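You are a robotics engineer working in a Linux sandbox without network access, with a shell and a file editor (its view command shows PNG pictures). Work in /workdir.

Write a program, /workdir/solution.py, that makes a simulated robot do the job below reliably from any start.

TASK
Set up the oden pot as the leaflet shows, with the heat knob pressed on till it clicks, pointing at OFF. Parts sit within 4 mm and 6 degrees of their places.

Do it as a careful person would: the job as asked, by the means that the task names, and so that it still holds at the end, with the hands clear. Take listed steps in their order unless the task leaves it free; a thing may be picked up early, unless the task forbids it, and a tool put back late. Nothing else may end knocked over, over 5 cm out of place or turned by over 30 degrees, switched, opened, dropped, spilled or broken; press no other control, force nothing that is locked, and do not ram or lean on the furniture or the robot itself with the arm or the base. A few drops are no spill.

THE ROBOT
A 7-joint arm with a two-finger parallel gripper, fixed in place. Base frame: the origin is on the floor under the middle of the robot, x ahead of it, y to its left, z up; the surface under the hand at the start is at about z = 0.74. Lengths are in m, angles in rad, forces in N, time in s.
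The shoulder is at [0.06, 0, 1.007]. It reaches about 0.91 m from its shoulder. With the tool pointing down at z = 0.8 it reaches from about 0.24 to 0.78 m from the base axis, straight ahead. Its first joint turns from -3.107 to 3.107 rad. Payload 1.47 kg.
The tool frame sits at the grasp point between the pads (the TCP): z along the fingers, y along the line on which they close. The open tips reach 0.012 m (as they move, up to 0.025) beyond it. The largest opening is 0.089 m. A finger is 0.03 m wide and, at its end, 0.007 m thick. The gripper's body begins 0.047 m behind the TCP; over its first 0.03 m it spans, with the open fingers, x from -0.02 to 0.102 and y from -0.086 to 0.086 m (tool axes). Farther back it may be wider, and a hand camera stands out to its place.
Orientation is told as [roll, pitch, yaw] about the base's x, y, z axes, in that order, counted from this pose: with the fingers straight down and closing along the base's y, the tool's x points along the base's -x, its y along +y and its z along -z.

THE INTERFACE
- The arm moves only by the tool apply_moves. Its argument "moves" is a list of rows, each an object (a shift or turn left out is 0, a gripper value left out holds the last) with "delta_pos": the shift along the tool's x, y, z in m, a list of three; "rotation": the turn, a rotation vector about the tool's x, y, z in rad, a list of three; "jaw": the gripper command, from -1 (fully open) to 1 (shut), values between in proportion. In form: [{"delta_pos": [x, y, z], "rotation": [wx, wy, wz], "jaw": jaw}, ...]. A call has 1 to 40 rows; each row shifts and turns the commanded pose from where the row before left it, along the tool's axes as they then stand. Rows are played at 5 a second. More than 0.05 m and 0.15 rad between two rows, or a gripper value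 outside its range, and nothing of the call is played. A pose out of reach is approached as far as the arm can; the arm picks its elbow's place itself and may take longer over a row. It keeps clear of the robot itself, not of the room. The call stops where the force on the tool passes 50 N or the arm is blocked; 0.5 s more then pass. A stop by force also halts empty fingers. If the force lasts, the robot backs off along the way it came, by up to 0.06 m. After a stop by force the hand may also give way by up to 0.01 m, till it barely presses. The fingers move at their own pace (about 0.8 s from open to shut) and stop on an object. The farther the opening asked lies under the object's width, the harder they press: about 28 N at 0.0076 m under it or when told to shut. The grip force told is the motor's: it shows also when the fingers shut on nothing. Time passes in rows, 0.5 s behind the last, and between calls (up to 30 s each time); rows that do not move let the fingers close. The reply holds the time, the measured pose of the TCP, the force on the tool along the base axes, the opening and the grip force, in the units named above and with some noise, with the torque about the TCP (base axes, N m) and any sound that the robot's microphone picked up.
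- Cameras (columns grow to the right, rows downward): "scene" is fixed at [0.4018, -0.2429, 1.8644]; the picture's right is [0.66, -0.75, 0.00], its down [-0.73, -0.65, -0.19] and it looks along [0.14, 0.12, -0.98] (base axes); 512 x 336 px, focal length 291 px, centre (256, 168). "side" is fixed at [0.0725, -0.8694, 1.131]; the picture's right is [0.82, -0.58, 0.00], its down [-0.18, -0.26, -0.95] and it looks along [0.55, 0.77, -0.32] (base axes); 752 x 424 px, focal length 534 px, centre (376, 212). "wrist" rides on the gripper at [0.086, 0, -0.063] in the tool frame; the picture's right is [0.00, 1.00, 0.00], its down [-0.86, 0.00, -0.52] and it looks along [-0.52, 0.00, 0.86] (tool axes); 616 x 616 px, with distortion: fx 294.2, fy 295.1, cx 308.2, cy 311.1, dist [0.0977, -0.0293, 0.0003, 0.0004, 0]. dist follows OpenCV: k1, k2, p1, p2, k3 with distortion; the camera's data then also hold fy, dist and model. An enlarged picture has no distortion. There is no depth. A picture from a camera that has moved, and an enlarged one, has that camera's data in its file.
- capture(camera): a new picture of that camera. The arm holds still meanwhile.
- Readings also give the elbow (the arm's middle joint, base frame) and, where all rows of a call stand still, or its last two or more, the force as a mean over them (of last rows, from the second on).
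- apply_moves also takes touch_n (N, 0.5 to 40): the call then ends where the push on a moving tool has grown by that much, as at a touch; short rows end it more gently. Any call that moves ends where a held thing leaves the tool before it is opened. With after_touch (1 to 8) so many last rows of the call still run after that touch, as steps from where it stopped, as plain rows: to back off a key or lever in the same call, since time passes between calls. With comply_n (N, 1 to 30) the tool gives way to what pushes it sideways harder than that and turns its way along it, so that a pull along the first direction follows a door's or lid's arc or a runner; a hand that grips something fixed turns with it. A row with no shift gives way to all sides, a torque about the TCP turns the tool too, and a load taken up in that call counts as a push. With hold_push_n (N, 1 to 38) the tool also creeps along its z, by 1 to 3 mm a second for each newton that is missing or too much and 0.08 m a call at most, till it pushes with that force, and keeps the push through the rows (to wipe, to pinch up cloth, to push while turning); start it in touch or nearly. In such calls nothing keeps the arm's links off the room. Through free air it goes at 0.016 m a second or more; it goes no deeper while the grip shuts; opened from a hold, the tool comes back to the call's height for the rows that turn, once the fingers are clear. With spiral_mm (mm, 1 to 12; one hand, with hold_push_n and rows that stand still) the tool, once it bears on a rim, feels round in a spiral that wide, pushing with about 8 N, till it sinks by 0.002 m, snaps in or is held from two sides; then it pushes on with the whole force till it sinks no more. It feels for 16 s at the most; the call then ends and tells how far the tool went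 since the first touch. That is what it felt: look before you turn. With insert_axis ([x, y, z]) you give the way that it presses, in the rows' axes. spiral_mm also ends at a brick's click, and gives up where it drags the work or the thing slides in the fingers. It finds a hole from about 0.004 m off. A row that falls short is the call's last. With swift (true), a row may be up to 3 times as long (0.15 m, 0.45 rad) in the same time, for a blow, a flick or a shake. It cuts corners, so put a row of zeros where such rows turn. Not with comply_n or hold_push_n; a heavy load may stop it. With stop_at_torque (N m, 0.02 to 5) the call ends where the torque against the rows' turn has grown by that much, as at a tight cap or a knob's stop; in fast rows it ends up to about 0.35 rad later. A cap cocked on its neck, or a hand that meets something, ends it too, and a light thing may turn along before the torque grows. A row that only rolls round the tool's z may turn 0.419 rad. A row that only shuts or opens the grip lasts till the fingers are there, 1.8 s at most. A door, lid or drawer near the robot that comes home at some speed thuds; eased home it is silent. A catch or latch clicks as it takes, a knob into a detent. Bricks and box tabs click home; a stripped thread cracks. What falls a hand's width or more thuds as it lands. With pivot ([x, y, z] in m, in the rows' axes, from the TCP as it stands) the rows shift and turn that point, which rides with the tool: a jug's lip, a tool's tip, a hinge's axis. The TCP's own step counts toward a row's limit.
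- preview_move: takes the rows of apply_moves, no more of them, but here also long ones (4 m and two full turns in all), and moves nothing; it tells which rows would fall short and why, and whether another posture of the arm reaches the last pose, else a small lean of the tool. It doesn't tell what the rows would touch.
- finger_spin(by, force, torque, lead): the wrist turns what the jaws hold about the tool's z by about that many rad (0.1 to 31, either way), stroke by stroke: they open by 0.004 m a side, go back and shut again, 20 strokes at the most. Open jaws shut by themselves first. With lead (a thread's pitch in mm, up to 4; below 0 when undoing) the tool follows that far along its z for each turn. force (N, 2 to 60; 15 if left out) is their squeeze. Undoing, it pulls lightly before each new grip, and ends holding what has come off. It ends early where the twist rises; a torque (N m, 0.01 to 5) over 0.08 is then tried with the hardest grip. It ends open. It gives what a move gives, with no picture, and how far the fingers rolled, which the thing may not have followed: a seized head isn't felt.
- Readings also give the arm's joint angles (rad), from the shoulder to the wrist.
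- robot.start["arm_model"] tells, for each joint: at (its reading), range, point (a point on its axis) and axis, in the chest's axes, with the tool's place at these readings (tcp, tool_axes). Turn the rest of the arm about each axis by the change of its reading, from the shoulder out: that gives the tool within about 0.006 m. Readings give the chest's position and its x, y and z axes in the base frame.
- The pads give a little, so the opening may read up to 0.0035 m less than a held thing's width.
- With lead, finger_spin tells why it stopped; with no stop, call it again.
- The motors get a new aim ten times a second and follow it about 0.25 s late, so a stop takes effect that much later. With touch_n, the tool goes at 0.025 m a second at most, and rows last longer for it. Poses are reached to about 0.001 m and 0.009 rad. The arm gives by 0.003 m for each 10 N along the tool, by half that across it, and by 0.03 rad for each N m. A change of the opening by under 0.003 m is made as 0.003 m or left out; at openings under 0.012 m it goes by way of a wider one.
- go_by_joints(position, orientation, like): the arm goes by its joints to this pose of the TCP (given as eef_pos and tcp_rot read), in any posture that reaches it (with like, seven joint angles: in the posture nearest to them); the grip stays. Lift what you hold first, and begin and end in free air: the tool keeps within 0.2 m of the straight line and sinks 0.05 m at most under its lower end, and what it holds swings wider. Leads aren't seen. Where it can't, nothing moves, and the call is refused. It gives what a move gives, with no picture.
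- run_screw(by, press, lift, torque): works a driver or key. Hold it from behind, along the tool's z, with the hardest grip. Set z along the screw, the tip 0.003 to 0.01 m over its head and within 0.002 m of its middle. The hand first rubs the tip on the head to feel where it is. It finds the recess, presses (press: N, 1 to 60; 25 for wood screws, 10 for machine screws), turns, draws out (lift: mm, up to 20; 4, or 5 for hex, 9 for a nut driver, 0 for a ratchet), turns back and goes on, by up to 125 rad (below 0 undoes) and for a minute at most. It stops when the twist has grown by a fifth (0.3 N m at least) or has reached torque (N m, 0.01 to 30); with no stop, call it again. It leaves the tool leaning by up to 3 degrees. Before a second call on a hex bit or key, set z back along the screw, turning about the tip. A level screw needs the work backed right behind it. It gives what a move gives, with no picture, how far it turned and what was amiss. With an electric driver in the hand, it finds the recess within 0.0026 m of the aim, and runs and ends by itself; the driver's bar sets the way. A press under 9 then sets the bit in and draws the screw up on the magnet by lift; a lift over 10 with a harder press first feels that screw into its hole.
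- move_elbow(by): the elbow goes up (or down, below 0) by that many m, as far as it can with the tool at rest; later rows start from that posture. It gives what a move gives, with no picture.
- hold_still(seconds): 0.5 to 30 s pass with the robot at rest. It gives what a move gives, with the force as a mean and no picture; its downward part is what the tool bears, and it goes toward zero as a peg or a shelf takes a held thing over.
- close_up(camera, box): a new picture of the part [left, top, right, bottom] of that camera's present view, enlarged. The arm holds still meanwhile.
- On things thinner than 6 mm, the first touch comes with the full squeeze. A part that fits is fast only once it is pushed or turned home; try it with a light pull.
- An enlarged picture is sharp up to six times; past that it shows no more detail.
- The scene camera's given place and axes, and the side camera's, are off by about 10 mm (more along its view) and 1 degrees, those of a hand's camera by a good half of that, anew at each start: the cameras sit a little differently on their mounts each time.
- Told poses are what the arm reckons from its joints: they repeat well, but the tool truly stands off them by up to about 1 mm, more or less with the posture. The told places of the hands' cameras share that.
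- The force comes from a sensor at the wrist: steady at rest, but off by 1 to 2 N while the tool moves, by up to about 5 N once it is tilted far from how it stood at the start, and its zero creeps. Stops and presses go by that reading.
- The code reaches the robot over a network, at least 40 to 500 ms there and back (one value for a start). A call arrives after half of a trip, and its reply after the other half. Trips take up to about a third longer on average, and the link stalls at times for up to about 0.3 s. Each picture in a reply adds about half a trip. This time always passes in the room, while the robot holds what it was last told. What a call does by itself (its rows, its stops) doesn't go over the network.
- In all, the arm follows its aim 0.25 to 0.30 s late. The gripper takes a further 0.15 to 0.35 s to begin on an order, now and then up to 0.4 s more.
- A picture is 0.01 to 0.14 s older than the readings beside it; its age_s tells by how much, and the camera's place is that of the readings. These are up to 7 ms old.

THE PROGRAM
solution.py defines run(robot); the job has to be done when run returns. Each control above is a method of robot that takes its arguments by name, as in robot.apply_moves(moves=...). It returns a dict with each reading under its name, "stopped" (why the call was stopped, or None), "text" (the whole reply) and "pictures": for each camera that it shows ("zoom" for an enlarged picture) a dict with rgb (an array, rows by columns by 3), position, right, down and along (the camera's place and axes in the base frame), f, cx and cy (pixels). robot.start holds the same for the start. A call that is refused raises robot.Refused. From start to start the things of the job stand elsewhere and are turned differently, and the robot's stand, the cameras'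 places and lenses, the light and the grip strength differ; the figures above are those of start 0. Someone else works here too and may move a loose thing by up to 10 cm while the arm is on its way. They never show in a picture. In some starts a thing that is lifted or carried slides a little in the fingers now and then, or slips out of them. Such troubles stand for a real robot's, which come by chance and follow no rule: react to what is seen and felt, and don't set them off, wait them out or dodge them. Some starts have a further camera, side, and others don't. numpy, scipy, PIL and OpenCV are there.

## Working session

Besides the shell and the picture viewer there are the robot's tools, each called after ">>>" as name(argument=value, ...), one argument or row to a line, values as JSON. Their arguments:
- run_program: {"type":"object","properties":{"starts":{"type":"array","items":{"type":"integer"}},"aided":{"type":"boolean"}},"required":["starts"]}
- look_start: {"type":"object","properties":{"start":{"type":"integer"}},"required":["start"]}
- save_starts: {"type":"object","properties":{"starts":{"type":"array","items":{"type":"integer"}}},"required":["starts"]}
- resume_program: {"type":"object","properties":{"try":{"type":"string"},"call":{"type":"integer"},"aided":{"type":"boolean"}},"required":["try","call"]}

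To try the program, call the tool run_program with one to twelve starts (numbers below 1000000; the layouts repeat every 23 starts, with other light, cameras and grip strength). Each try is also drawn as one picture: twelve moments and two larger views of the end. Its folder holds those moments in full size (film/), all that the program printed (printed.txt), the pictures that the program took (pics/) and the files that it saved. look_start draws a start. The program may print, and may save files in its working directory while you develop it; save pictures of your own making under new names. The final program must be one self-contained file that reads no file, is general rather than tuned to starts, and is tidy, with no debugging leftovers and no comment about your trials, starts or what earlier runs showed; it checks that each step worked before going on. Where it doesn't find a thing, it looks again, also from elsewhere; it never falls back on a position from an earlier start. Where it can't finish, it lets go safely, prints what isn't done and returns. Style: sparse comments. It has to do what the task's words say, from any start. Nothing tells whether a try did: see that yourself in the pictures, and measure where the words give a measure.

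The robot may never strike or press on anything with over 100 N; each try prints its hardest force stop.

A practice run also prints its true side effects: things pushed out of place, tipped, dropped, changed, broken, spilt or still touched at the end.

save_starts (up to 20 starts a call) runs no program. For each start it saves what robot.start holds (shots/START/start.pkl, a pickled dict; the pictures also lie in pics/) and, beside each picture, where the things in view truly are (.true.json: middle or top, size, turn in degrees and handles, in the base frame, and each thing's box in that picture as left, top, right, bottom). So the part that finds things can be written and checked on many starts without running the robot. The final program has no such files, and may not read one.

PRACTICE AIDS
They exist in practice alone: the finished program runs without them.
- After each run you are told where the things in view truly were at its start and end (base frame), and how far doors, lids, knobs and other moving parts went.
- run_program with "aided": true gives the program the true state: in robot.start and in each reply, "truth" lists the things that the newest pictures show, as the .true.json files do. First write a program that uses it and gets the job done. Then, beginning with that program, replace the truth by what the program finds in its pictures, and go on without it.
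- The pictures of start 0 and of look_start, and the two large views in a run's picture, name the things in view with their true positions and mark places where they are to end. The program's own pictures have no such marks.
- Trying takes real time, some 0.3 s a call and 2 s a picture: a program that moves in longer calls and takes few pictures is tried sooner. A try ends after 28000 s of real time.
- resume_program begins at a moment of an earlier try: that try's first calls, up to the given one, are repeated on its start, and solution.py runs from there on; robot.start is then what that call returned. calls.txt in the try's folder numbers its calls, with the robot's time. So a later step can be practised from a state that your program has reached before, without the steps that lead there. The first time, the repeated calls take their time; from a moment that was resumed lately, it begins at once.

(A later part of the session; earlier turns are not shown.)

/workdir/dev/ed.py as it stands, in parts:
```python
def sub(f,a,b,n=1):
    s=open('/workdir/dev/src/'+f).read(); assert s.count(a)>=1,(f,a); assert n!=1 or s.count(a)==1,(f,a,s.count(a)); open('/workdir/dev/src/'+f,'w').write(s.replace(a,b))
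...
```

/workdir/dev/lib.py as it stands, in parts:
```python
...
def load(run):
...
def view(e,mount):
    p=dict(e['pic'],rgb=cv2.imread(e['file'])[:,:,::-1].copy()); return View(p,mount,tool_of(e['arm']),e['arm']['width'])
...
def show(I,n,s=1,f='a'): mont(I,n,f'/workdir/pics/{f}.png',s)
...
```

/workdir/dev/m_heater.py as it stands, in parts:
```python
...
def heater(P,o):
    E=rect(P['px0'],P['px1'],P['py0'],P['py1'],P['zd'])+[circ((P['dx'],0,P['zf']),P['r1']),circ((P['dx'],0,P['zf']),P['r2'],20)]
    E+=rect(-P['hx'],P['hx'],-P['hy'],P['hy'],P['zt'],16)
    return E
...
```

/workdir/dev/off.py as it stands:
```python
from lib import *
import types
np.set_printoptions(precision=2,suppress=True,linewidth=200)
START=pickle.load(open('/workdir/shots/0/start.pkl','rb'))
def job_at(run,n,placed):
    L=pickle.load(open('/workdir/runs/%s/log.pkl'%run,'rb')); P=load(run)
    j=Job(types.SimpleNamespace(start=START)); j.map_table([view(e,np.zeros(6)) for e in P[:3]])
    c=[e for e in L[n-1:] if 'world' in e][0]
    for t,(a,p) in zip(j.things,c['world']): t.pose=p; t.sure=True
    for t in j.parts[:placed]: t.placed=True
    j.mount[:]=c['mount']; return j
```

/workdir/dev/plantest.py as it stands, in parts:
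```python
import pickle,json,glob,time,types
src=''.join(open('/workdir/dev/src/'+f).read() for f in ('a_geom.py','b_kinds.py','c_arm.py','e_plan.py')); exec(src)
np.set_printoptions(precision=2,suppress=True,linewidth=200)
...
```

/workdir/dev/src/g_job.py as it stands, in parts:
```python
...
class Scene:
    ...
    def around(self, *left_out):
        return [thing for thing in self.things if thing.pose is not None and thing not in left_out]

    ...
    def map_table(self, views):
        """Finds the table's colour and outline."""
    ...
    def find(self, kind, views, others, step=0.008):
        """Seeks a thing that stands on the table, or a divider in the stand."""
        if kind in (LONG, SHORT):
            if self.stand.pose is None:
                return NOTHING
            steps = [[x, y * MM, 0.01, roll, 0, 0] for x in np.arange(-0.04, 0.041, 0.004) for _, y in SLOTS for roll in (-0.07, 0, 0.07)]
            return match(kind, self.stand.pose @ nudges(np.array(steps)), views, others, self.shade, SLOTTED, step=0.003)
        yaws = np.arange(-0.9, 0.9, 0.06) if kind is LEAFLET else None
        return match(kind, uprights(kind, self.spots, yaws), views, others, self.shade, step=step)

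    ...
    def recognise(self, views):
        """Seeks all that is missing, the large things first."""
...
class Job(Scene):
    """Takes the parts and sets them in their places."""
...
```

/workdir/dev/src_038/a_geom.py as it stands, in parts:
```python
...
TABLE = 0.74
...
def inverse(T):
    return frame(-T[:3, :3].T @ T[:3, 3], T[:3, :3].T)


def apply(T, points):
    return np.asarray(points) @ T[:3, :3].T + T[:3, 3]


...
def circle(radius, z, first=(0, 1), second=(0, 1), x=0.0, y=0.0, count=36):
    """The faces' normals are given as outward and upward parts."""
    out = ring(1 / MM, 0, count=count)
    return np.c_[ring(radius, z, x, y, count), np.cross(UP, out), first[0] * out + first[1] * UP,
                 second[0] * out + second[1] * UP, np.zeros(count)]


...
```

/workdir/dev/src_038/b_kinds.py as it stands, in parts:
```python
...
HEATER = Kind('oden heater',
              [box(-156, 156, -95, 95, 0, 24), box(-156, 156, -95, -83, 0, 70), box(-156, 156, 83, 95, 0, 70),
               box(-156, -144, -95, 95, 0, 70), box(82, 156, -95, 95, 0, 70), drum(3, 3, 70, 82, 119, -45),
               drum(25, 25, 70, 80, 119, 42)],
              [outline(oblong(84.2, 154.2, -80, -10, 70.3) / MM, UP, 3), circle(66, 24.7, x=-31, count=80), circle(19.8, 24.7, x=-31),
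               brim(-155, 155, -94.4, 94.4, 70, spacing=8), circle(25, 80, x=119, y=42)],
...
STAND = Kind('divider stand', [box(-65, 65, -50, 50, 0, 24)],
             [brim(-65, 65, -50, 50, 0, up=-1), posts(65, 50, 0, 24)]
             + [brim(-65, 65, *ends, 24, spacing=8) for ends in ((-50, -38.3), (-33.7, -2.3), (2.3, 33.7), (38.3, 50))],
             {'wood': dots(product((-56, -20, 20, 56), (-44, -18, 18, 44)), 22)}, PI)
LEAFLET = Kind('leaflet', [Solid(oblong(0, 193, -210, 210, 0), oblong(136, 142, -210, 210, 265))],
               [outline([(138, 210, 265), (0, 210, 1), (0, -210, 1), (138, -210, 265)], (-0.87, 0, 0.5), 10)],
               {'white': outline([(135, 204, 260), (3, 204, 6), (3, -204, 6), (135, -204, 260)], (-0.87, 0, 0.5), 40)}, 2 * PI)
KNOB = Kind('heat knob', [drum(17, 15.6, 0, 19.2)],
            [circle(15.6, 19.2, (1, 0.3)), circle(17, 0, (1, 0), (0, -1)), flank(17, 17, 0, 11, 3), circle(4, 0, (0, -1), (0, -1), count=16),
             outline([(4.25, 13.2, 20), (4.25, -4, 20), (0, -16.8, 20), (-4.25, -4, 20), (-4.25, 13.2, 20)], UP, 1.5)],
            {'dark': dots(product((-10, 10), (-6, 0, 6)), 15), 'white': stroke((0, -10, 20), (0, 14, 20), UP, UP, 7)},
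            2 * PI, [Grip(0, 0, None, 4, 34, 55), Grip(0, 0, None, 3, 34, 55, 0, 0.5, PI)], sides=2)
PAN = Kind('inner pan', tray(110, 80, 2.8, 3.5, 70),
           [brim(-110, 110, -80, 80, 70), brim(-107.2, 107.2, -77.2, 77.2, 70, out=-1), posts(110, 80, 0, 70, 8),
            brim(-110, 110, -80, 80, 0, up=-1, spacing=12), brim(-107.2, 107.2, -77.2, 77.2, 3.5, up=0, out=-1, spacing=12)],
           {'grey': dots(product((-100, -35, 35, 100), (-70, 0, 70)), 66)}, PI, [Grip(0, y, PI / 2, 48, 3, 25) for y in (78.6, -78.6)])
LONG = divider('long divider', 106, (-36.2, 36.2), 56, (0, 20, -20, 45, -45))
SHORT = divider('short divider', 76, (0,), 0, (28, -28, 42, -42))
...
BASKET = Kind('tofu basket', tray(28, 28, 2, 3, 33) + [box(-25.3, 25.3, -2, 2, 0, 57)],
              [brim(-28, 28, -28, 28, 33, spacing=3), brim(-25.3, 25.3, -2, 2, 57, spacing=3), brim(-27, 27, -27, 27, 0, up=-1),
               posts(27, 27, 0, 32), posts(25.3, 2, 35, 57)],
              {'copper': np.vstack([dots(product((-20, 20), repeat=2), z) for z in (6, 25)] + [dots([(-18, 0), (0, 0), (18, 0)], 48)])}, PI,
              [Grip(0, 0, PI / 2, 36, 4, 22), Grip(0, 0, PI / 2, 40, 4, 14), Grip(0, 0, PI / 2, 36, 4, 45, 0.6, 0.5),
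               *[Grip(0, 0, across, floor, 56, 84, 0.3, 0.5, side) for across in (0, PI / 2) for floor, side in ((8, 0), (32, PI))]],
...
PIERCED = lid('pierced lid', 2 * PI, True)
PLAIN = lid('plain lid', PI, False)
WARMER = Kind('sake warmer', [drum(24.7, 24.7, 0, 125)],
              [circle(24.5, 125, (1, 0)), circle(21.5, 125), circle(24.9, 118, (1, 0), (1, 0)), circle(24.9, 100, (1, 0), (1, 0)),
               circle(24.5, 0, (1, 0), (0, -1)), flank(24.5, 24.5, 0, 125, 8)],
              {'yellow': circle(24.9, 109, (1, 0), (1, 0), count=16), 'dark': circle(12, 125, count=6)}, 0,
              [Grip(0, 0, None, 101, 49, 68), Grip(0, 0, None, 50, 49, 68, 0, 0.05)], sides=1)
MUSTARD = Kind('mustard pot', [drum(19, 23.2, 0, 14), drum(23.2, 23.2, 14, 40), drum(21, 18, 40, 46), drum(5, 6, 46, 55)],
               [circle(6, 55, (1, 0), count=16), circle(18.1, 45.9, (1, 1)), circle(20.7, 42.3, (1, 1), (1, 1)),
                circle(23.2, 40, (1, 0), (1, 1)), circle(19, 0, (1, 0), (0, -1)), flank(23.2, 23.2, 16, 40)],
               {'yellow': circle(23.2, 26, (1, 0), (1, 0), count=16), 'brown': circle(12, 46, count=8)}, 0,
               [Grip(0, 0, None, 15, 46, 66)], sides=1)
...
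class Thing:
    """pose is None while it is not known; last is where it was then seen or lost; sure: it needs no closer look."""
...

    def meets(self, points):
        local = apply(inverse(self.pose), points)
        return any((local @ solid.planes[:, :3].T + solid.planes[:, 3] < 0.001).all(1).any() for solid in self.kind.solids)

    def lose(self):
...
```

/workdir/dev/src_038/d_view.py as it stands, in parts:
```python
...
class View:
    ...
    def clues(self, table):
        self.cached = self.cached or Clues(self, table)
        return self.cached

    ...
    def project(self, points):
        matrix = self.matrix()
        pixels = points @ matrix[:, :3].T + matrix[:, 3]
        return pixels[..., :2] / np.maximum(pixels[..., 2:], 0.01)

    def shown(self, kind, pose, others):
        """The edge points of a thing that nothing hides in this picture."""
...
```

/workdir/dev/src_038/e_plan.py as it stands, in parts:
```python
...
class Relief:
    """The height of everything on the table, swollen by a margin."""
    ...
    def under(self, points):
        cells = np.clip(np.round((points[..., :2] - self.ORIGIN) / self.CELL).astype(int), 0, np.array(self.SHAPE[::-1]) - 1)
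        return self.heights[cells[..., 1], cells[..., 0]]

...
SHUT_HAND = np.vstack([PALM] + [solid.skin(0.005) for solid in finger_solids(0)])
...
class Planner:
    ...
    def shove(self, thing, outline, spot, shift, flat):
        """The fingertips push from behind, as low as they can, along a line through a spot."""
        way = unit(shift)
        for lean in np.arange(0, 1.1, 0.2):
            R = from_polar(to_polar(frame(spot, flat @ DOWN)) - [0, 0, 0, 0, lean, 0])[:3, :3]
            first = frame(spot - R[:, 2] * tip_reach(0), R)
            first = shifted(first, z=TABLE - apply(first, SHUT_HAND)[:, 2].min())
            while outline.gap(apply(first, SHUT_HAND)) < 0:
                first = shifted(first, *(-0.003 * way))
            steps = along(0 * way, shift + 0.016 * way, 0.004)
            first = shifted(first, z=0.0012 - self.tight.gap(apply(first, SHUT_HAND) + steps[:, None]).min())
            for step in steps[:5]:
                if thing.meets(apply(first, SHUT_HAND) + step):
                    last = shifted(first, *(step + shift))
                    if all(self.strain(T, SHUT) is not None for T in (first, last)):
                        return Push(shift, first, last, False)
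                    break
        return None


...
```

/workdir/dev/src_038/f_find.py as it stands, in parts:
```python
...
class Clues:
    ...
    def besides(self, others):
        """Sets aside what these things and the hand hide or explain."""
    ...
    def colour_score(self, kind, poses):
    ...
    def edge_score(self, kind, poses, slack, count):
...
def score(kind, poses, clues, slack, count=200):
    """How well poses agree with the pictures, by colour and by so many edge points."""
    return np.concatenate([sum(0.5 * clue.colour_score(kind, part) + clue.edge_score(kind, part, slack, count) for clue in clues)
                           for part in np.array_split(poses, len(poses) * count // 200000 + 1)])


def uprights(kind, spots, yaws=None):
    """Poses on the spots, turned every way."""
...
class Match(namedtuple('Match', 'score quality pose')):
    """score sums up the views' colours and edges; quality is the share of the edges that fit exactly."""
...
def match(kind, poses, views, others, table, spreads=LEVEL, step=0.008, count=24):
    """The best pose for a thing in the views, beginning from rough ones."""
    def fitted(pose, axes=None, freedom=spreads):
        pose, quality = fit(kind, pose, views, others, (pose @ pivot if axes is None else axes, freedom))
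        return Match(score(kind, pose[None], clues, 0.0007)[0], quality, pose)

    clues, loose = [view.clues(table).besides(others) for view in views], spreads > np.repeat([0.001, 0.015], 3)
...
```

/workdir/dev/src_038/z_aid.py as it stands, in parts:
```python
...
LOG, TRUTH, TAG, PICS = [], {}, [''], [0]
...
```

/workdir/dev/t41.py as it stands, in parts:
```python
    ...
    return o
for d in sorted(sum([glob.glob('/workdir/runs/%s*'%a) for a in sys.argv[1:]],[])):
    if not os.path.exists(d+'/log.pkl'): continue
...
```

View /workdir/pics/a.png

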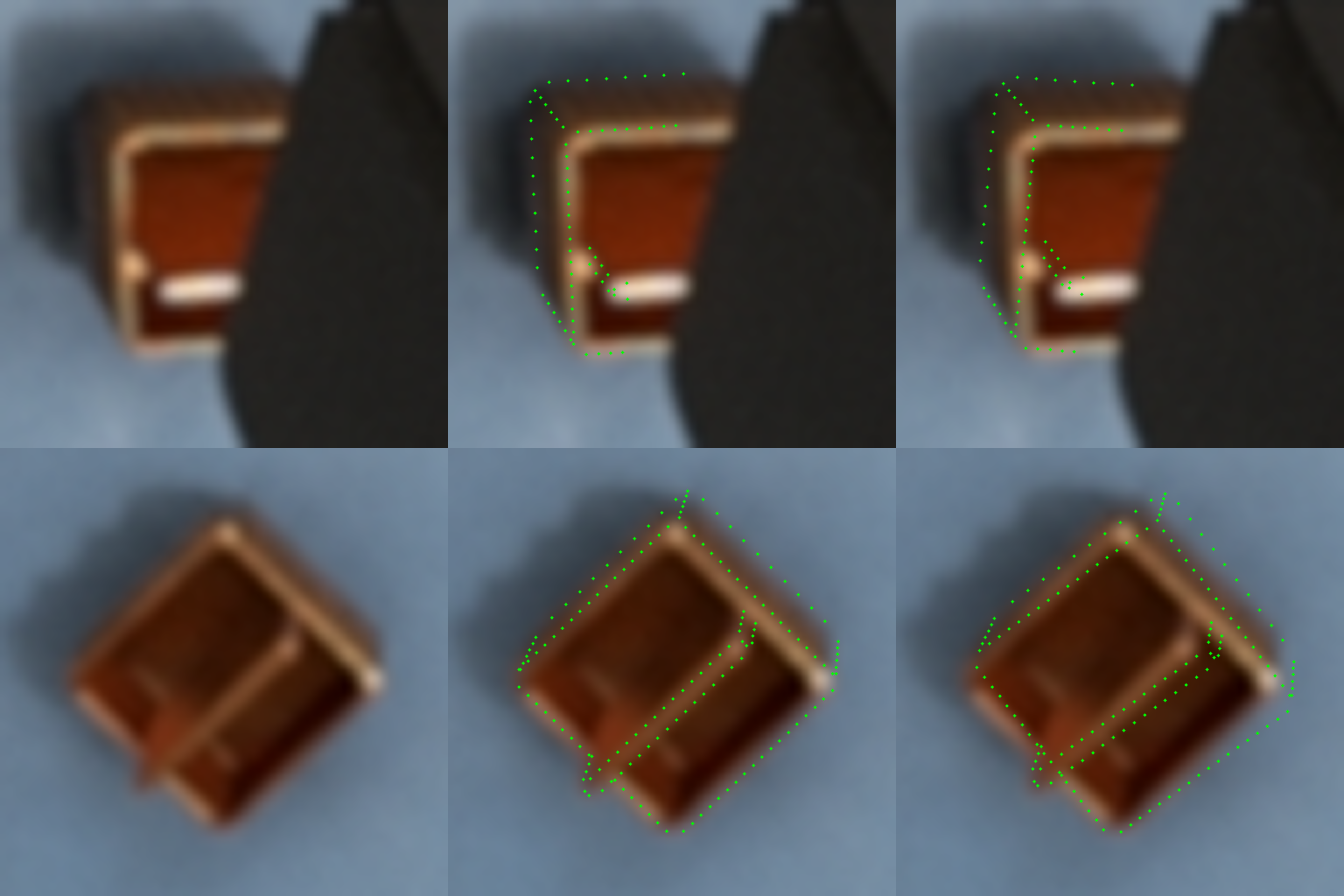

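```bash
cd /workdir/dev; cat > e1.py <<'E'
from ed import *
sub('b_kinds.py','''    def meets(self, points):
        local = apply(inverse(self.pose), points)
        return any((local @ solid.planes[:, :3].T + solid.planes[:, 3] < 0.001).all(1).any() for solid in self.kind.solids)
''','''    def contains(self, points, margin):
        """Which points lie in it; a margin above zero swells it."""
        local = apply(inverse(self.pose), points)
        return np.any([(local @ solid.planes[:, :3].T + solid.planes[:, 3] < margin).all(1) for solid in self.kind.solids], axis=0)
''')
sub('e_plan.py',"if thing.meets(apply(first, SHUT_HAND) + step):","if thing.contains(apply(first, SHUT_HAND) + step, 0.001).any():")
sub('f_find.py','''        return Match(score(kind, pose[None], clues, 0.0007)[0], quality, pose)
''','''        # The leaflet's drawings fit things that stand in or behind it.
        if any(other.contains(apply(pose, kind.skin), -0.005).mean() > 0.05 for other in others if other.kind is LEAFLET):
            return Match(-9, 0, pose)
        return Match(score(kind, pose[None], clues, 0.0007)[0], quality, pose)
''')
sub('g_job.py','''        return match(kind, uprights(kind, self.spots, yaws), views, others, self.shade, step=step)''','''        spots = self.spots[Relief(others, 0.008).under(self.spots) < TABLE + 0.001]
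        return match(kind, uprights(kind, spots, yaws), views, others, self.shade, step=step)''')
E
python e1.py; grep -n "meets" src/*.py; cat > t52.py <<'E'
from off import *
import io,contextlib
runs=sorted(os.path.basename(d) for p in sys.argv[1:] for d in glob.glob('/workdir/runs/%s*'%p))
for run in runs:
    try:
        P=load(run); c=[e for e in P if 'world' in e and np.any(e['mount'])][0]
    except Exception as x: print(run,'skip'); continue
    j=Job(types.SimpleNamespace(start=START)); j.mount[:]=c['mount']
    V=[view(e,j.mount) for e in P[:3]]; j.map_table(V); j.heater.pose=c['world'][0][1]
    LOG[:]=P[:3]; out=io.StringIO()
    with contextlib.redirect_stdout(out): j.recognise(V)
    s=[]
    for l in out.getvalue().split('\n'):
        if l:
            n=l.split(' ',1)[1].split(':')[0]; w=l.split(); sc=[x for x in w if x[0]=='s' and x[1] in '-0123456789'][0]; q=[x for x in w if x[0]=='q'][0]
            if '<<<' in l or float(sc[1:])<1.0: s.append('%s %s %s %s'%(n,sc,q,l[l.index('err'):] if '<<<' in l else ''))
    print(run,len(j.around()),'; '.join(s),flush=True)
E
export OMP_NUM_THREADS=1; (python t52.py 038 > /tmp/o1 2>&1 & python t52.py 036 > /tmp/o2 2>&1; wait); cat /tmp/o1 /tmp/o2; ls ../runs | cut -c1-3 | uniq -c | tr '\n' ' '
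```

```text
038_start273 13 
038_start279 13 
038_start280 13 sake warmer s0.84 q0.67 
038_start281 13 tofu basket s0.98 q0.78 
038_start282 13 
038_start283 13 tofu basket s0.85 q0.44 err [-1.7 -1.3  0.5] y-7.9 t0/0 <<<
038_start284 13 
038_start285 13 
038_start286 13 
038_start287 13 sake warmer s0.51 q0.53 ; mustard pot s0.56 q0.70 
038_start288 13 
038_start289 13 
036_start264 13 sake warmer s0.67 q0.63 ; mustard pot s0.68 q0.74 
036_start265 13 
036_start266 13 
036_start267 13 
036_start268 13 
036_start269 13 
036_start270 13 
036_start271 13 tofu basket s0.94 q0.82 ; mustard pot s0.92 q0.84 
036_start272 13 
036_start273 13 mustard pot s0.92 q0.87 
036_start274 13 
036_start275 13 
      6 015       6 016       4 017       2 018       2 019       4 020       1 021       1 022       1 023       1 024       1 025       1 026       1 027       6 028       6 029       5 030       5 031       6 032       6 033       4 034       3 035      12 036       4 037      12 038 
```

```bash
cd /workdir/dev; cat > t53.py <<'E'
from off import *
I=[]
for run in ('038_start287','036_start264','038_start280'):
    P=load(run); c=[e for e in P if 'world' in e and np.any(e['mount'])][0]; mount=c['mount']; shade=c['shade']
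    W=[e for e in P if e['i']==15][0]['world']
    things=[Thing(k,p) for k,(n,p) in zip([HEATER,LEAFLET,STAND,KNOB,PAN,LONG,SHORT,SHORT,BASKET,PIERCED,PLAIN,WARMER,MUSTARD],W)]
    V=[view(P[i],mount) for i in range(3)]
    for t in things[-2:]:
        others=[o for o in things if o is not t and o.pose is not None]; print(run,t.kind.name,end=' ')
        for v in V:
            cl=v.clues(shade).besides(others); pose=t.pose
            print(cl.colour_score(t.kind,pose[None]),cl.edge_score(t.kind,pose[None],0.0007,200),end=' | ')
            u=v.project(apply(pose,[0,0,t.kind.height/2])).astype(int); k=2
            if (u>0).all() and (u<616).all():
                a=cv2.copyMakeBorder(v.rgb,60,60,60,60,0)
                img=cv2.resize(a[u[1]:u[1]+120,u[0]:u[0]+120,::-1],None,fx=k,fy=k,interpolation=cv2.INTER_CUBIC)
                for p in v.project(apply(pose,v.shown(t.kind,pose,others)[:,:3])): cv2.circle(img,tuple(((p-u+60.5)*k).astype(int)),0,(0,255,0),-1)
                I.append(img)
        print()
show(I,6,1)
E
rm -f ../pics/a.png; python t53.py
```

```text
038_start287 sake warmer [0.] [0.] | [0.] [0.] | [0.29] [0.4] | 
038_start287 mustard pot [0.] [0.] | [0.] [0.05] | [0.17] [0.5] | 
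036_start264 sake warmer [0.] [0.] | [0.] [0.11] | [0.29] [0.34] | 
036_start264 mustard pot [0.] [0.] | [0.] [0.] | [0.27] [0.48] | 
038_start280 sake warmer [0.17] [0.37] | [0.38] [0.31] | [0.] [-0.12] | 
038_start280 mustard pot [0.] [0.] | [0.39] [0.51] | [0.72] [0.64] | 
```

View /workdir/pics/a.png

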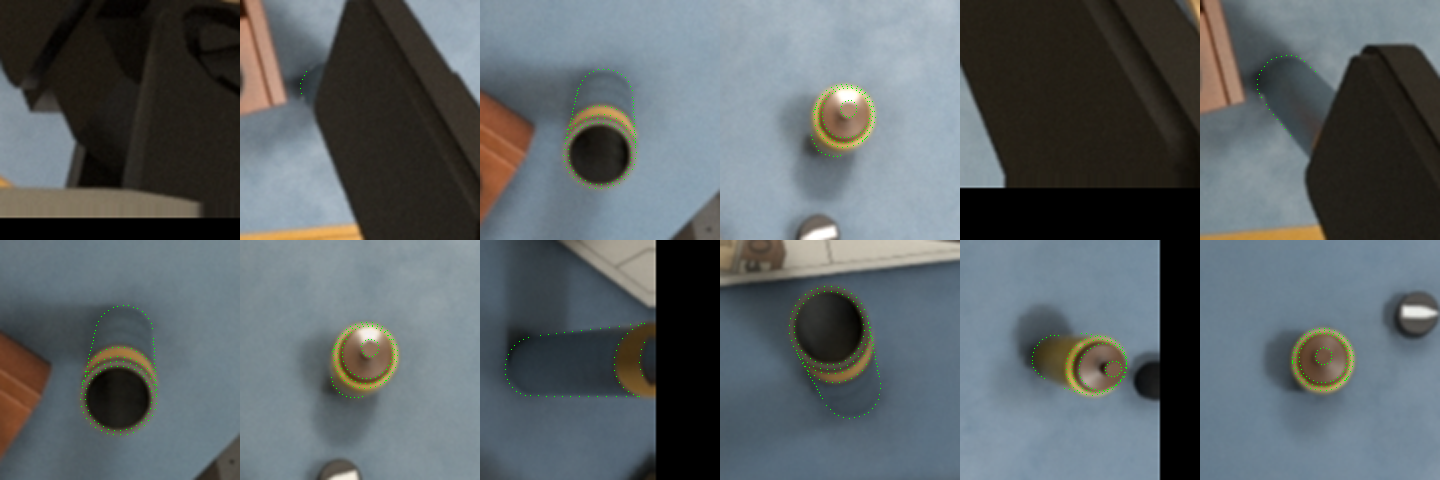

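```bash
cd /workdir/dev; cat chk.py; python chk.py 038_start281 038_start285 038_start287 038_start288; grep "heat knob" ../runs/038_start281/dev.txt; for s in 285 287 288; do grep -E "error|true up" ../runs/038_start$s/dev.txt | grep -vE "[0-9]{2}\.[0-9]+ " ; echo; done
```

```text
import pickle,glob,sys,re,numpy as np
GOAL={'heat knob':[(119,-45,821,360)],'inner pan':[(-31,0,799,180)],'long divider':[(-31,0,796,180)],'short divider':[(5.2,0,796,-180),(-67.2,0,796,-180)],
 'tofu basket':[(41.3,-39.4,796,180)],'pierced lid':[(-87.3,0,847,360)],'plain lid':[(25.3,0,847,180)],'sake warmer':[(-103.6,39.3,830,0)],'mustard pot':[(119,42,837,0)]}
def verdict(T):
    H=[t for t in T if t['name']=='oden heater'][0]; a=np.radians(H['yaw']); R=np.array([[np.cos(a),np.sin(a)],[-np.sin(a),np.cos(a)]]); out=[]; worst=(0,''); wy=(0,''); n=0
    for t in T:
        if t['name'] in GOAL:
            n+=1; xy=R@(np.array(t['centre'][:2])-H['centre'][:2])*1000
            g=min(GOAL[t['name']],key=lambda g:np.hypot(*(xy-g[:2]))); d=np.hypot(*(xy-g[:2])); dz=t['centre'][2]*1000-g[2]
            p=abs(g[3]); dy=0 if not p else (t['yaw']-H['yaw']-90*(g[3]<0)+p/2)%p-p/2
            worst=max(worst,(round(float(d),1),t['name'])); wy=max(wy,(abs(dy),t['name']))
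            if d>4 or abs(dz)>1.5 or abs(dy)>5 or t.get('tilt',0)>4: out.append('%s d%.0f z%.0f y%.0f t%d'%(t['name'],d,dz,dy,t.get('tilt',0)))
    return ('OK' if not out and n==10 else 'FAIL(%d) %s'%(n,out))+' worst %s %s'%(worst,wy)
if __name__=='__main__':
  for d in sorted(sum([glob.glob('/workdir/runs/%s*'%a) for a in sys.argv[1:]],[])):
    L=pickle.load(open(d+'/log.pkl','rb')); txt=open(d+'/dev.txt').read()
    print(d.split('/')[-1],verdict(L[-1]['truth']) if 'truth' in L[-1] else '', 'snap' if any('snap' in str(e.get('heard')) for e in L) else 'NOSNAP', 'maxF %.0f'%max(np.linalg.norm(e['force']) for e in L if 'force' in e))
    for l in txt.split('\n'):
        if any(k in l for k in ('!!','TROUBLE','<<<','gone','spiral','fetch','true up','doubted','push ','CRASH','REOP','not done','find pot','fallen','measure free')) and 'snap' not in l and not ('find s' in l and 'q0.[6-9]' in l): print('    ',re.sub(' +',' ',l)[:150])
038_start281 OK worst (1.2, 'short divider') (3.0, 'heat knob') snap maxF 21
     89/28 heat knob: true up [0. 0.] 2.7
      !! 98 apply_moves None stopped in row 1: the torque grew by the amount asked; the commanded pose is now the measured one
     105/32 heat knob: true up [-0. 0.] 2.6
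      !! 114 apply_moves None stopped in row 1: the torque grew by the amount asked; the commanded pose is now the measured one
     121/36 heat knob: true up [0. 0.] 2.6
      !! 130 apply_moves None stopped in row 1: the torque grew by the amount asked; the commanded pose is now the measured one
     167/47 inner pan: true up [ 0. -1.59] 0.2
     316/80 tofu basket: fetch [ 0. 0. 0. 8. 56. 84. 0.3 0.5 0. ] [ 0.86 -0.82 0.77 0.34 -0.94 0.35] -> [ 0.65 -0.97 0.77 0.54 -0.84 0.58]
038_start285 OK worst (3.2, 'sake warmer') (1.0, 'tofu basket') snap maxF 28
     125/35 inner pan: true up [-0.92 0.2 ] 0.2
     144/39 inner pan: true up [0.94 0.44] -0.3
     273/72 tofu basket: fetch [ 0. 0. 1.57 40. 4. 14. 0. 0. 0. ] [ 0.81 -0.48 0.81 -0.31 -0.51 -0.54] -> [ 0.65 -0.53 0.81 -0.36 -0.48 -0.65]
     322/81 tofu basket: true up [-1.51 -0.02] 0.8
     402/99 plain lid: true up [-1.49 0.86] -0.2
     452/112 mustard pot: fetch [ 0. 0. nan 15. 46. 66. 0. 0. 0.] [ 0.8 -0.72 0.78 -0. -0.4 0. ] -> [ 0.65 -0.72 0.78 -0.02 -0.4 -0.04]
038_start287 OK worst (3.0, 'pierced lid') (1.0, 'tofu basket') snap maxF 24
     68/22 heat knob: hold s0.00 q0.80 moved [-0.3 0.2 -0.4] err [-1.6 0.4 -1.5] y4.2 t0/0 <<<
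     78/22 heat knob: spiral [-2.63 1.45 -0.22] 
     88/25 heat knob: true up [ 0. -0.] 8.6
     150/39 inner pan: true up [-1.08 -0.12] -0.1
     271/70 short divider: true up [-0.73 1.61] 0.4
     275/71 short divider: rival s0.53 q0.76 moved [-0.5 2.7 -0. ] err [ 0. 3.1 -0.5] y0.1 t0/0 <<<
     287/74 short divider: check free 0.36 s0.00 q0.34 moved [ 0.9 -2.5 0.6] err [ 1.2 -3.2 -0.5] y0.5 t0/0 <<<
     299/80 short divider: measure free s1.62 q0.67 moved [-0.7 0.9 0.6] err [-0.4 0.2 -0.5] y0.5 t0/0
     343/93 tofu basket: measure free s3.53 q0.79 moved [ 1.5 0.3 -1.2] err [-0.3 -0. 1.4] y-0.1 t1/0
     343/93 tofu basket: true up [-1.86 -0.14] 0.4
     367/99 pierced lid: fetch [ 0. 0. 1.57 17. 12. 35. 0. 0. 0. ] [ 0.57 -0.68 0.78 -0. 0. 0.18] -> [ 0.57 -0.66 0.78 0. 0. 0.66]
     425/110 plain lid: fetch [ 0. 0. 1.57 17. 12. 35. 0. 0. 0. ] [ 0.81 -0.61 0.79 0.24 -0.44 0.51] -> [ 0.65 -0.61 0.79 0.29 -0.41 0.61]
     485/119 plain lid: true up [0.95 0.89] 0.0
      !! 526 apply_moves None stopped in row 5: it sank and bears again, or is held from two sides; the commanded pose is now the measured one
     526/127 sake warmer: spiral [0.87 3.97 1.29] it sank and bears again, or is h
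     535/130 sake warmer: true up [ 2.73 -1.21] -0.0
038_start288 OK worst (3.1, 'tofu basket') (1.0, 'plain lid') snap maxF 24
      !! 69 apply_moves None stopped in row 5: it sank and bears again, or is held from two sides; the commanded pose is now the measured one
     69/22 heat knob: spiral [-1.42 -0.7 0.09] it sank and bears again, or is h
     121/35 inner pan: true up [-0.97 -0.17] -0.3
     138/39 inner pan: true up [-1.32 -0.16] -0.4
     154/43 inner pan: true up [-1.36 -0.13] -0.4
     240/65 short divider: true up [-1.76 0.68] 0.1
     244/66 short divider: rival s0.42 q0.61 moved [-1.3 3.4 0. ] err [-1.8 3.2 -0.5] y0.0 t0/0 <<<
     269/75 short divider: measure free s1.76 q0.72 moved [-1. 0.1 1.6] err [-0.5 -0.2 1.7] y-0.2 t0/0
     306/86 tofu basket: fetch [ 0. 0. 1.57 40. 4. 14. 0. 0. 0. ] [ 0.85 -0.53 0.81 -0.07 -0.7 -0.1 ] -> [ 0.65 -0.79 0.81 0.27 -0.65 0.39]
     381/102 pierced lid: true up [-1.3 -0.31] -0.3
     407/109 plain lid: confirm s0.00 q0.00 moved [-0. -0. 0.] err [41.1 50.6 0. ] y0.4 t0/0 <<<
     407/109 plain lid: TROUBLE it has been moved
35/14 heat knob: find s2.04 q0.84 err [-1.  -2.3 -0.4] y0.8 t0/0
40/16 heat knob: measure s2.76 q0.91 moved [ 0.4  1.7 -0. ] err [-0.6 -0.5 -0.4] y0.5 t0/0
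48/20 heat knob: error [276.89  61.1  -71.  ] 106.6
48/20 heat knob: final [ 0.  0. nan  4. 34. 55.  0.  0.  0.] [ 0.72 -0.79  0.77  0.   -0.    0.26] -> [ 0.5  -0.49  0.84 -0.   -0.   -1.9 ]
52/21 heat knob: confirm s0.00 q0.80 moved [-0.4  0.1  0. ] err [-1.  -0.5 -0.4] y0.5 t0/0
63/22 heat knob: hold s0.00 q0.85 moved [ 0.1  0.2 -8.2] err [-0.8  0.7 -0.9] y2.8 t0/0
66/22 heat knob: lowered h 0.9 spot [0. 0. 0.]
74/25 heat knob: check free 0.91 s0.00 q0.91 moved [-0.7 -1.2 -0.9] err [-0.8 -0.9 -1.4] y0.5 t0/0
74/25 heat knob: error [ 0.54 -1.11 -0.  ] -2.3
81/25 heat knob: press [-1.48  0.79  6.92] [ 0.94 -0.31  0.5 ]
82/25 heat knob: press [-4.08  2.49 14.12] [ 1.34 -0.31  0.1 ]
83/25 heat knob: press [-6.68  2.99 20.12] [ 0.94 -0.01 -1.1 ]
89/28 heat knob: check free 0.89 s0.00 q0.91 moved [0.5 0.2 0. ] err [-1.3 -0.7 -0.4] y0.1 t0/0
89/28 heat knob: error [ 0.29 -0.1  -0.  ] -2.7
89/28 heat knob: true up [0. 0.] 2.7
93/29 heat knob: confirm s0.00 q0.77 moved [ 0.2  0.1 -0.1] err [-1.1 -0.6 -0.5] y-0.2 t0/0
105/32 heat knob: check free 0.89 s0.00 q0.91 moved [-0.1 -0.6  0.2] err [-1.  -0.8 -0.4] y0.2 t0/0
105/32 heat knob: error [ 0.3   0.12 -0.  ] -2.6
105/32 heat knob: true up [-0.  0.] 2.6
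109/33 heat knob: confirm s0.00 q0.81 moved [-0.1  0.3 -0.1] err [-1.2 -0.5 -0.5] y-0.1 t0/0
121/36 heat knob: check free 0.89 s0.00 q0.92 moved [-0.2 -0.5  0. ] err [-1.2 -0.8 -0.4] y0.2 t0/0
121/36 heat knob: error [ 0.27 -0.01 -0.  ] -2.6
121/36 heat knob: true up [0. 0.] 2.6
125/37 heat knob: confirm s0.00 q0.82 moved [-0.   0.5 -0.1] err [-1.2 -0.3 -0.5] y-0.1 t0/0
138/40 heat knob: check free 0.89 s0.00 q0.91 moved [-0.1 -0.3 -0.5] err [-1.2 -0.4 -0.4] y0.3 t0/0
138/40 heat knob: error [ 0.38  0.   -0.  ] -2.5
79/25 heat knob: error [0.13 0.59 0.  ] 2.1
93/28 heat knob: error [ 0.4   0.48 -0.  ] 0.9
125/35 inner pan: error [-0.94  0.07 -0.  ] -0.2
125/35 inner pan: true up [-0.92  0.2 ] 0.2
144/39 inner pan: error [ 0.87  0.56 -0.  ] 0.3
144/39 inner pan: true up [0.94 0.44] -0.3
161/43 inner pan: error [-0.26 -0.61 -0.  ] 0.2
196/52 long divider: error [-0.2  0.  -0. ] -0.4
235/61 short divider: error [-0.58  0.14  0.  ] 0.3
268/70 short divider: error [ 0.62  0.49 -0.  ] 0.2
322/81 tofu basket: error [ 1.49  0.22 -0.  ] -0.8
322/81 tofu basket: true up [-1.51 -0.02] 0.8
340/85 tofu basket: error [ 0.16 -0.09 -0.  ] 0.4
370/91 tofu basket: error [ 0.21 -0.29 -0.  ] 0.3
371/92 pierced lid: error [ 0.32  0.44 -0.  ] -0.1
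401/98 pierced lid: error [-0.36  0.52 -0.  ] 0.1
402/99 plain lid: error [-1.59  0.65  0.  ] 0.2
402/99 plain lid: true up [-1.49  0.86] -0.2
419/102 pierced lid: error [-0.54  0.76 -0.  ] 0.1
420/103 plain lid: error [ 0.35 -0.48 -0.  ] -0.3
446/109 plain lid: error [ 0.4 -0.8  0. ] -0.3
447/110 sake warmer: error [ 0.87 -0.29 -0.  ] 0.0
499/120 plain lid: error [ 0.49 -0.31 -0.  ] -0.3
500/121 mustard pot: error [ 0.76 -0.58 -0.  ] -0.0

88/25 heat knob: error [ 0.78 -0.74 -0.  ] -8.6
88/25 heat knob: true up [ 0. -0.] 8.6
106/29 heat knob: error [ 0.67 -0.72 -0.  ] -0.5
120/32 heat knob: error [ 0.09  0.05 -0.  ] -0.4
150/39 inner pan: error [ 1.08 -0.06 -0.  ] 0.1
150/39 inner pan: true up [-1.08 -0.12] -0.1
169/43 inner pan: error [ 0.35 -0.11  0.  ] 0.1
202/52 long divider: error [-0.09 -0.85  0.  ] 0.2
238/61 short divider: error [ 1.05 -0.61 -0.  ] 0.1
271/70 short divider: error [ 0.66 -0.59  0.  ] 0.2
271/70 short divider: true up [-0.73  1.61] 0.4
299/80 short divider: error [ 1.21  0.73 -0.  ] 0.1
343/93 tofu basket: error [-1.85  0.2   1.43] -0.4
343/93 tofu basket: true up [-1.86 -0.14] 0.4
362/97 tofu basket: error [-1.19 -0.2   0.  ] 0.6
420/107 tofu basket: error [-1.16 -0.53  0.  ] 0.5
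421/108 pierced lid: error [0.92 0.02 0.  ] -0.3
484/118 pierced lid: error [ 0.9  -0.05  0.  ] -0.3
485/119 plain lid: error [-1.1  -0.71  0.  ] -0.0
485/119 plain lid: true up [0.95 0.89] 0.0
500/122 pierced lid: error [0.58 0.2  0.  ] -0.2
501/123 plain lid: error [0.58 0.65 0.  ] -0.3
534/129 plain lid: error [0.63 0.61 0.  ] -0.2
535/130 sake warmer: error [-0.24  2.97 -0.  ] 0.0
535/130 sake warmer: true up [ 2.73 -1.21] -0.0
550/133 plain lid: error [0.68 0.72 0.  ] -0.3
551/134 sake warmer: error [-0.21 -0.64 -0.  ] 0.0
577/140 plain lid: error [0.67 0.57 0.  ] -0.2
578/141 mustard pot: error [ 0.14 -0.68 -0.  ] -0.0

78/25 heat knob: error [ 0.39  1.04 -0.  ] -0.6
93/28 heat knob: error [-0.07  0.48 -0.  ] -0.9
121/35 inner pan: error [-0.95  0.27 -0.  ] 0.3
121/35 inner pan: true up [-0.97 -0.17] -0.3
138/39 inner pan: error [-1.25  0.44 -0.  ] 0.4
138/39 inner pan: true up [-1.32 -0.16] -0.4
154/43 inner pan: error [-1.28  0.48 -0.  ] 0.4
154/43 inner pan: true up [-1.36 -0.13] -0.4
171/47 inner pan: error [-0.93  0.24 -0.  ] 0.5
205/56 long divider: error [ 0.27  0.36 -0.  ] -0.1
240/65 short divider: error [-0.51  0.3  -0.  ] -0.1
240/65 short divider: true up [-1.76  0.68] 0.1
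269/75 short divider: error [0.75 0.58 2.23] 0.0
301/84 short divider: error [-0.56 -0.41  0.  ] 0.3
353/95 tofu basket: error [ 0.33 -1.13 -0.  ] -0.1
380/101 tofu basket: error [-0.03 -1.24 -0.  ] -0.1
381/102 pierced lid: error [ 1.31 -0.29 -0.  ] 0.3
381/102 pierced lid: true up [-1.3  -0.31] -0.3
397/105 tofu basket: error [-0.14 -1.21 -0.  ] -0.2
398/106 pierced lid: error [ 0.15 -0.21  0.  ] 0.3
434/115 pierced lid: error [ 0.01 -0.13 -0.  ] 0.3
435/116 plain lid: error [-0.11  0.77  0.  ] -0.3
462/122 plain lid: error [0.01 0.87 0.  ] -0.3
463/123 sake warmer: error [ 0.62  0.31 -0.  ] 0.0
495/129 plain lid: error [0.06 0.74 0.  ] -0.3
496/130 mustard pot: error [ 0.85  0.78 -0.  ] 0.0
```

```bash
cd /workdir/dev; cat t41.py | head -40; python t41.py 038 2>&1 | cut -c1-330 | tail -30; for d in ../runs/03[3-8]*; do grep -E "heat knob: (error|press|true up)" $d/dev.txt | awk '/press/{if(!p)printf "PRESS ";p=1} /true up/{printf "T "} /error/{printf "%s ",$NF}' ; echo -n "| "; done
```

```text
import pickle,glob,sys,os,numpy as np
from chk import GOAL
np.set_printoptions(precision=1,suppress=True,linewidth=220)
def errs(T,a):
    H=[t for t in T if t['name']=='oden heater']
    if not H: return {}
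    H=H[0]; R=np.array([[np.cos(a),np.sin(a)],[-np.sin(a),np.cos(a)]]); o={}
    for t in T:
        if t['name'] in GOAL:
            xy=R@(np.array(t['centre'][:2])-H['centre'][:2])*1000; g=min(GOAL[t['name']],key=lambda g:np.hypot(*(xy-g[:2]))); e=xy-g[:2]
            if np.hypot(*e)<8: o[t['name']+('+' if g[0]>0 else '-')*(t['name']=='short divider')]=e
    return o
for d in sorted(sum([glob.glob('/workdir/runs/%s*'%a) for a in sys.argv[1:]],[])):
    if not os.path.exists(d+'/log.pkl'): continue
    L=pickle.load(open(d+'/log.pkl','rb')); last=None; row=[]
    for e in L:
        if e['call']=='capture' and 'truth' in e and e['world'][0][1] is not None: last=e
        for n in e.get('notes',[]):
            if n[0].startswith('check') and last and n[1]!='heat knob':
                W=last['world'][0][1]; o=errs(last['truth'],np.arctan2(W[1,0],W[0,0]))
                if 'inner pan' in o: row.append('%s %+.1f %+.1f'%(n[1][:2],*o['inner pan']))
    if L[-1]['world'][0][1] is None: continue
    print(d.split('/')[-1],' | '.join(row))
    W=L[-1]['world'][0][1]; o=errs(L[-1]['truth'],np.arctan2(W[1,0],W[0,0]))
    print('      end',' | '.join('%s %+.1f %+.1f'%(k[:3]+k[-1]*(k[-1] in '+-'),*v) for k,v in o.items()))
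038_start273 in -0.0 +1.0 | lo -0.0 +1.1 | sh +2.0 +1.1 | sh +1.0 +0.0 | sh +1.0 +0.0 | to +1.0 +0.0 | pi +1.0 +0.0 | pl +1.0 +0.1 | sa +1.0 +0.0 | mu +1.0 +0.2
      end inn +1.0 -0.0 | lon +1.0 -1.0 | sho- +0.2 -0.3 | sho+ -0.1 -1.8 | tof +1.1 -0.2 | pie +1.2 +0.1 | pla -0.3 -0.2 | sak +0.2 +1.2 | mus -0.4 +1.0 | hea -0.4 -0.0
038_start279 in -1.1 -0.3 | in +0.0 +1.3 | in -0.1 +0.3 | lo -1.1 +0.3 | sh -1.0 +1.6 | sh -1.0 +1.4 | to -1.0 +1.5 | pi -1.0 +1.5 | pl -1.0 +1.4 | sa -1.0 +1.3 | mu -1.0 +1.2
      end inn -1.0 +1.3 | lon -1.0 +1.3 | sho- -0.9 +1.0 | sho+ -1.1 +1.7 | tof -1.1 +0.3 | pie +0.1 +0.4 | pla -1.1 +1.2 | sak -0.7 +1.4 | mus +1.4 +0.3 | hea +0.0 +0.2
038_start280 in -0.0 +1.1 | lo -0.0 +1.0 | sh -0.0 +1.2 | sh -0.1 +0.9 | to -0.1 +0.9 | pi -0.0 +1.0 | pl -0.1 +0.9 | sa -0.1 +0.9 | sa -0.0 +1.0 | mu -0.0 +1.1
      end inn -0.0 +1.0 | lon -0.0 +1.0 | sho- +0.1 +0.8 | sho+ +0.8 +1.2 | tof +1.0 +0.8 | pie +0.2 +1.1 | pla -0.3 +1.8 | sak +0.2 +1.3 | mus +0.6 +1.0 | hea +0.6 -0.0
038_start281 in -1.0 -0.4 | in +0.0 +0.4 | lo +0.0 +0.5 | sh +0.0 +0.3 | sh +0.0 +0.3 | to +0.0 +0.4 | pi +0.0 +0.4 | pl +0.0 +0.4 | sa +0.0 +0.4 | mu +0.0 +0.2
      end inn +0.0 +0.4 | lon +0.0 +0.4 | sho- +0.2 +0.9 | sho+ -0.2 -0.1 | tof +0.2 -0.1 | pie +0.3 +0.1 | pla -0.3 +0.7 | sak +0.1 -0.9 | mus +0.6 +0.4 | hea +0.4 +0.4
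038_start282 in +0.6 -0.2 | lo +0.6 -0.2 | sh +0.6 -0.3 | sh -0.4 -0.5 | to -0.4 -0.4 | pi -0.4 -0.3 | pl -0.4 -0.5 | sa -0.4 -0.4 | sa -0.4 -0.3 | mu -0.4 -0.4
      end inn -0.4 -0.5 | lon -0.4 -0.5 | sho- -0.9 +0.2 | sho+ -1.1 -0.3 | tof +0.0 +1.0 | pie +0.0 -0.2 | pla +0.0 +0.4 | sak -0.7 -0.8 | mus -0.5 +0.2 | hea +0.5 +1.1
038_start283 in +0.6 -0.2 | lo +0.6 -0.4 | sh +0.8 -1.4 | sh +0.8 -1.5
      end inn +0.8 -1.3 | lon +0.8 -1.3 | sho- +0.5 -1.6 | sho+ +1.1 -0.9 | hea +0.6 +0.1
038_start284 in +0.7 +1.2 | in -0.0 -0.5 | lo -0.0 -0.6 | sh -0.0 -0.4 | sh -0.0 -0.5 | to -0.0 -0.7 | to -0.0 -0.6 | pi -0.0 -0.6 | pl -0.0 -0.7 | sa -0.0 -0.6 | sa -0.0 -0.7 | mu -0.0 -0.7
      end inn -0.0 -0.5 | lon -0.6 +0.8 | sho- +0.1 -0.2 | sho+ +0.2 +0.2 | tof -0.2 +0.1 | pie +0.3 +0.6 | pla -0.6 +0.6 | sak +0.2 +1.3 | mus -0.6 +0.2 | hea -0.3 -0.1
038_start285 in -1.1 -1.4 | in +0.7 -0.1 | in -1.1 -1.4 | lo -1.1 -1.3 | sh -1.1 -1.3 | sh -1.1 -1.4 | to -2.1 -1.7 | to -2.1 -1.5 | pi -2.1 -1.4 | pl -2.1 -1.5 | pl -2.1 -1.5 | sa -2.1 -1.5 | mu -2.1 -1.3
      end inn -2.1 -1.5 | lon -2.1 -1.5 | sho- -2.2 -1.4 | sho+ -2.0 -1.6 | tof -0.4 -1.5 | pie -1.4 -1.0 | pla -1.8 -1.8 | sak -2.5 -1.3 | mus -1.5 -0.7 | hea -0.8 -0.4
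038_start286 in +1.0 +0.4 | in +0.9 -0.6 | in -0.1 -0.6 | lo -0.1 -0.5 | sh -0.1 -0.6 | sh -0.1 -0.6 | to -0.1 -0.6 | pi -0.1 -0.6 | pl -0.1 -0.6 | sa -0.1 -0.6 | sa -0.1 -0.6 | mu -0.1 -0.7
      end inn -0.1 -0.6 | lon +0.9 -0.6 | sho- +0.1 -0.9 | sho+ +0.8 -0.3 | tof +1.0 +0.4 | pie +1.2 -0.1 | pla -0.2 +0.9 | sak +1.4 +1.4 | mus +1.1 +0.6 | hea +0.1 +0.5
038_start287 in -1.4 +0.7 | in -0.4 +0.4 | lo -0.4 +0.5 | sh -0.4 +0.6 | sh -0.4 +0.7 | sh -0.8 -1.3 | to -0.7 -1.6 | to -0.7 -1.5 | pi -0.7 -1.5 | pl -0.8 -1.3 | pl -0.8 -1.3 | sa -0.7 -1.4 | sa -0.8 -1.3 | mu -0.7 -1.4
      end inn -0.8 -1.3 | lon -0.8 -1.3 | sho- -0.2 -2.0 | sho+ -1.4 -1.7 | tof -0.8 -0.5 | pie -1.5 -2.1 | pla -2.1 -1.2 | sak -1.2 -0.9 | mus +0.3 -0.7 | hea -0.3 -1.0
038_start288 in +1.5 -1.2 | in +1.5 -1.2 | in +1.5 -1.2 | in +1.5 -1.2 | lo +1.5 -1.2 | sh +1.0 -2.0 | sh +0.2 -1.7 | sh +0.2 -1.7 | to +0.2 -1.7 | pi +0.2 -1.7 | pi +0.2 -1.6 | pl +0.2 -1.8 | sa +0.2 -1.7 | mu +0.2 -1.8
      end inn +0.2 -1.6 | lon -0.3 -2.5 | sho- +0.6 -2.0 | sho+ -0.7 -2.2 | tof +0.3 -3.1 | pie +1.0 -1.3 | pla -1.1 -0.7 | sak +0.8 -1.4 | mus +0.5 -0.1 | hea -0.0 -0.8
038_start289 in -2.0 +1.3 | in -2.0 +0.1 | in -2.0 +1.1 | in -1.0 +0.1 | lo -1.0 +1.2 | sh -1.0 +1.2 | sh -1.0 +1.0 | to -1.0 +1.1 | pi -1.0 +1.2 | pl -1.0 +1.1 | sa -1.0 +1.0 | mu -1.0 +0.9
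      end inn -1.0 +1.1 | lon -2.1 +2.1 | sho- -1.9 +2.1 | sho+ -2.2 +1.1 | tof -0.2 +0.5 | pie -0.8 +1.6 | pla -2.3 +0.6 | sak -1.6 +1.8 | mus +0.9 +0.3 | hea -0.7 +0.3
-167.5 0.7 PRESS 0.3 | 161.1 -0.1 PRESS -0.0 | 69.6 -0.3 PRESS -0.4 | -102.4 -0.2 PRESS -0.2 | 42.1 0.4 PRESS 0.4 | 95.2 -0.1 PRESS -0.1 | | | | | | | | -41.4 0.0 PRESS -0.4 | -175.6 -0.4 PRESS -0.6 | 148.3 0.1 PRESS -0.0 | -124.1 0.1 PRESS 0.1 | 34.5 0.4 PRESS 0.4 | -167.5 -0.1 PRESS -0.1 | -115.3 -114.9 -0.2 PRESS 0.2 | 107.0 0.1 PRESS -0.4 | 161.0 -0.0 PRESS 0.1 | 69.5 71.1 6.2 T -0.1 PRESS -0.3 | -29.1 0.3 PRESS 0.6 | 69.6 0.5 PRESS 0.5 | | | | | 69.5 0.3 PRESS 0.6 | 107.2 -0.4 PRESS -0.4 | 42.0 0.9 PRESS 0.8 | 106.6 -2.3 PRESS -2.7 T -2.6 T -2.6 T -2.5 | 75.8 -0.1 PRESS -0.1 | 95.2 -0.2 PRESS -0.0 | -126.7 0.8 PRESS 0.6 | 47.1 2.1 PRESS 0.9 | -101.7 0.4 PRESS 0.3 | -41.4 -8.6 T -0.5 PRESS -0.4 | -175.7 -0.6 PRESS -0.9 | 148.4 -0.0 PRESS 0.2 | 
```

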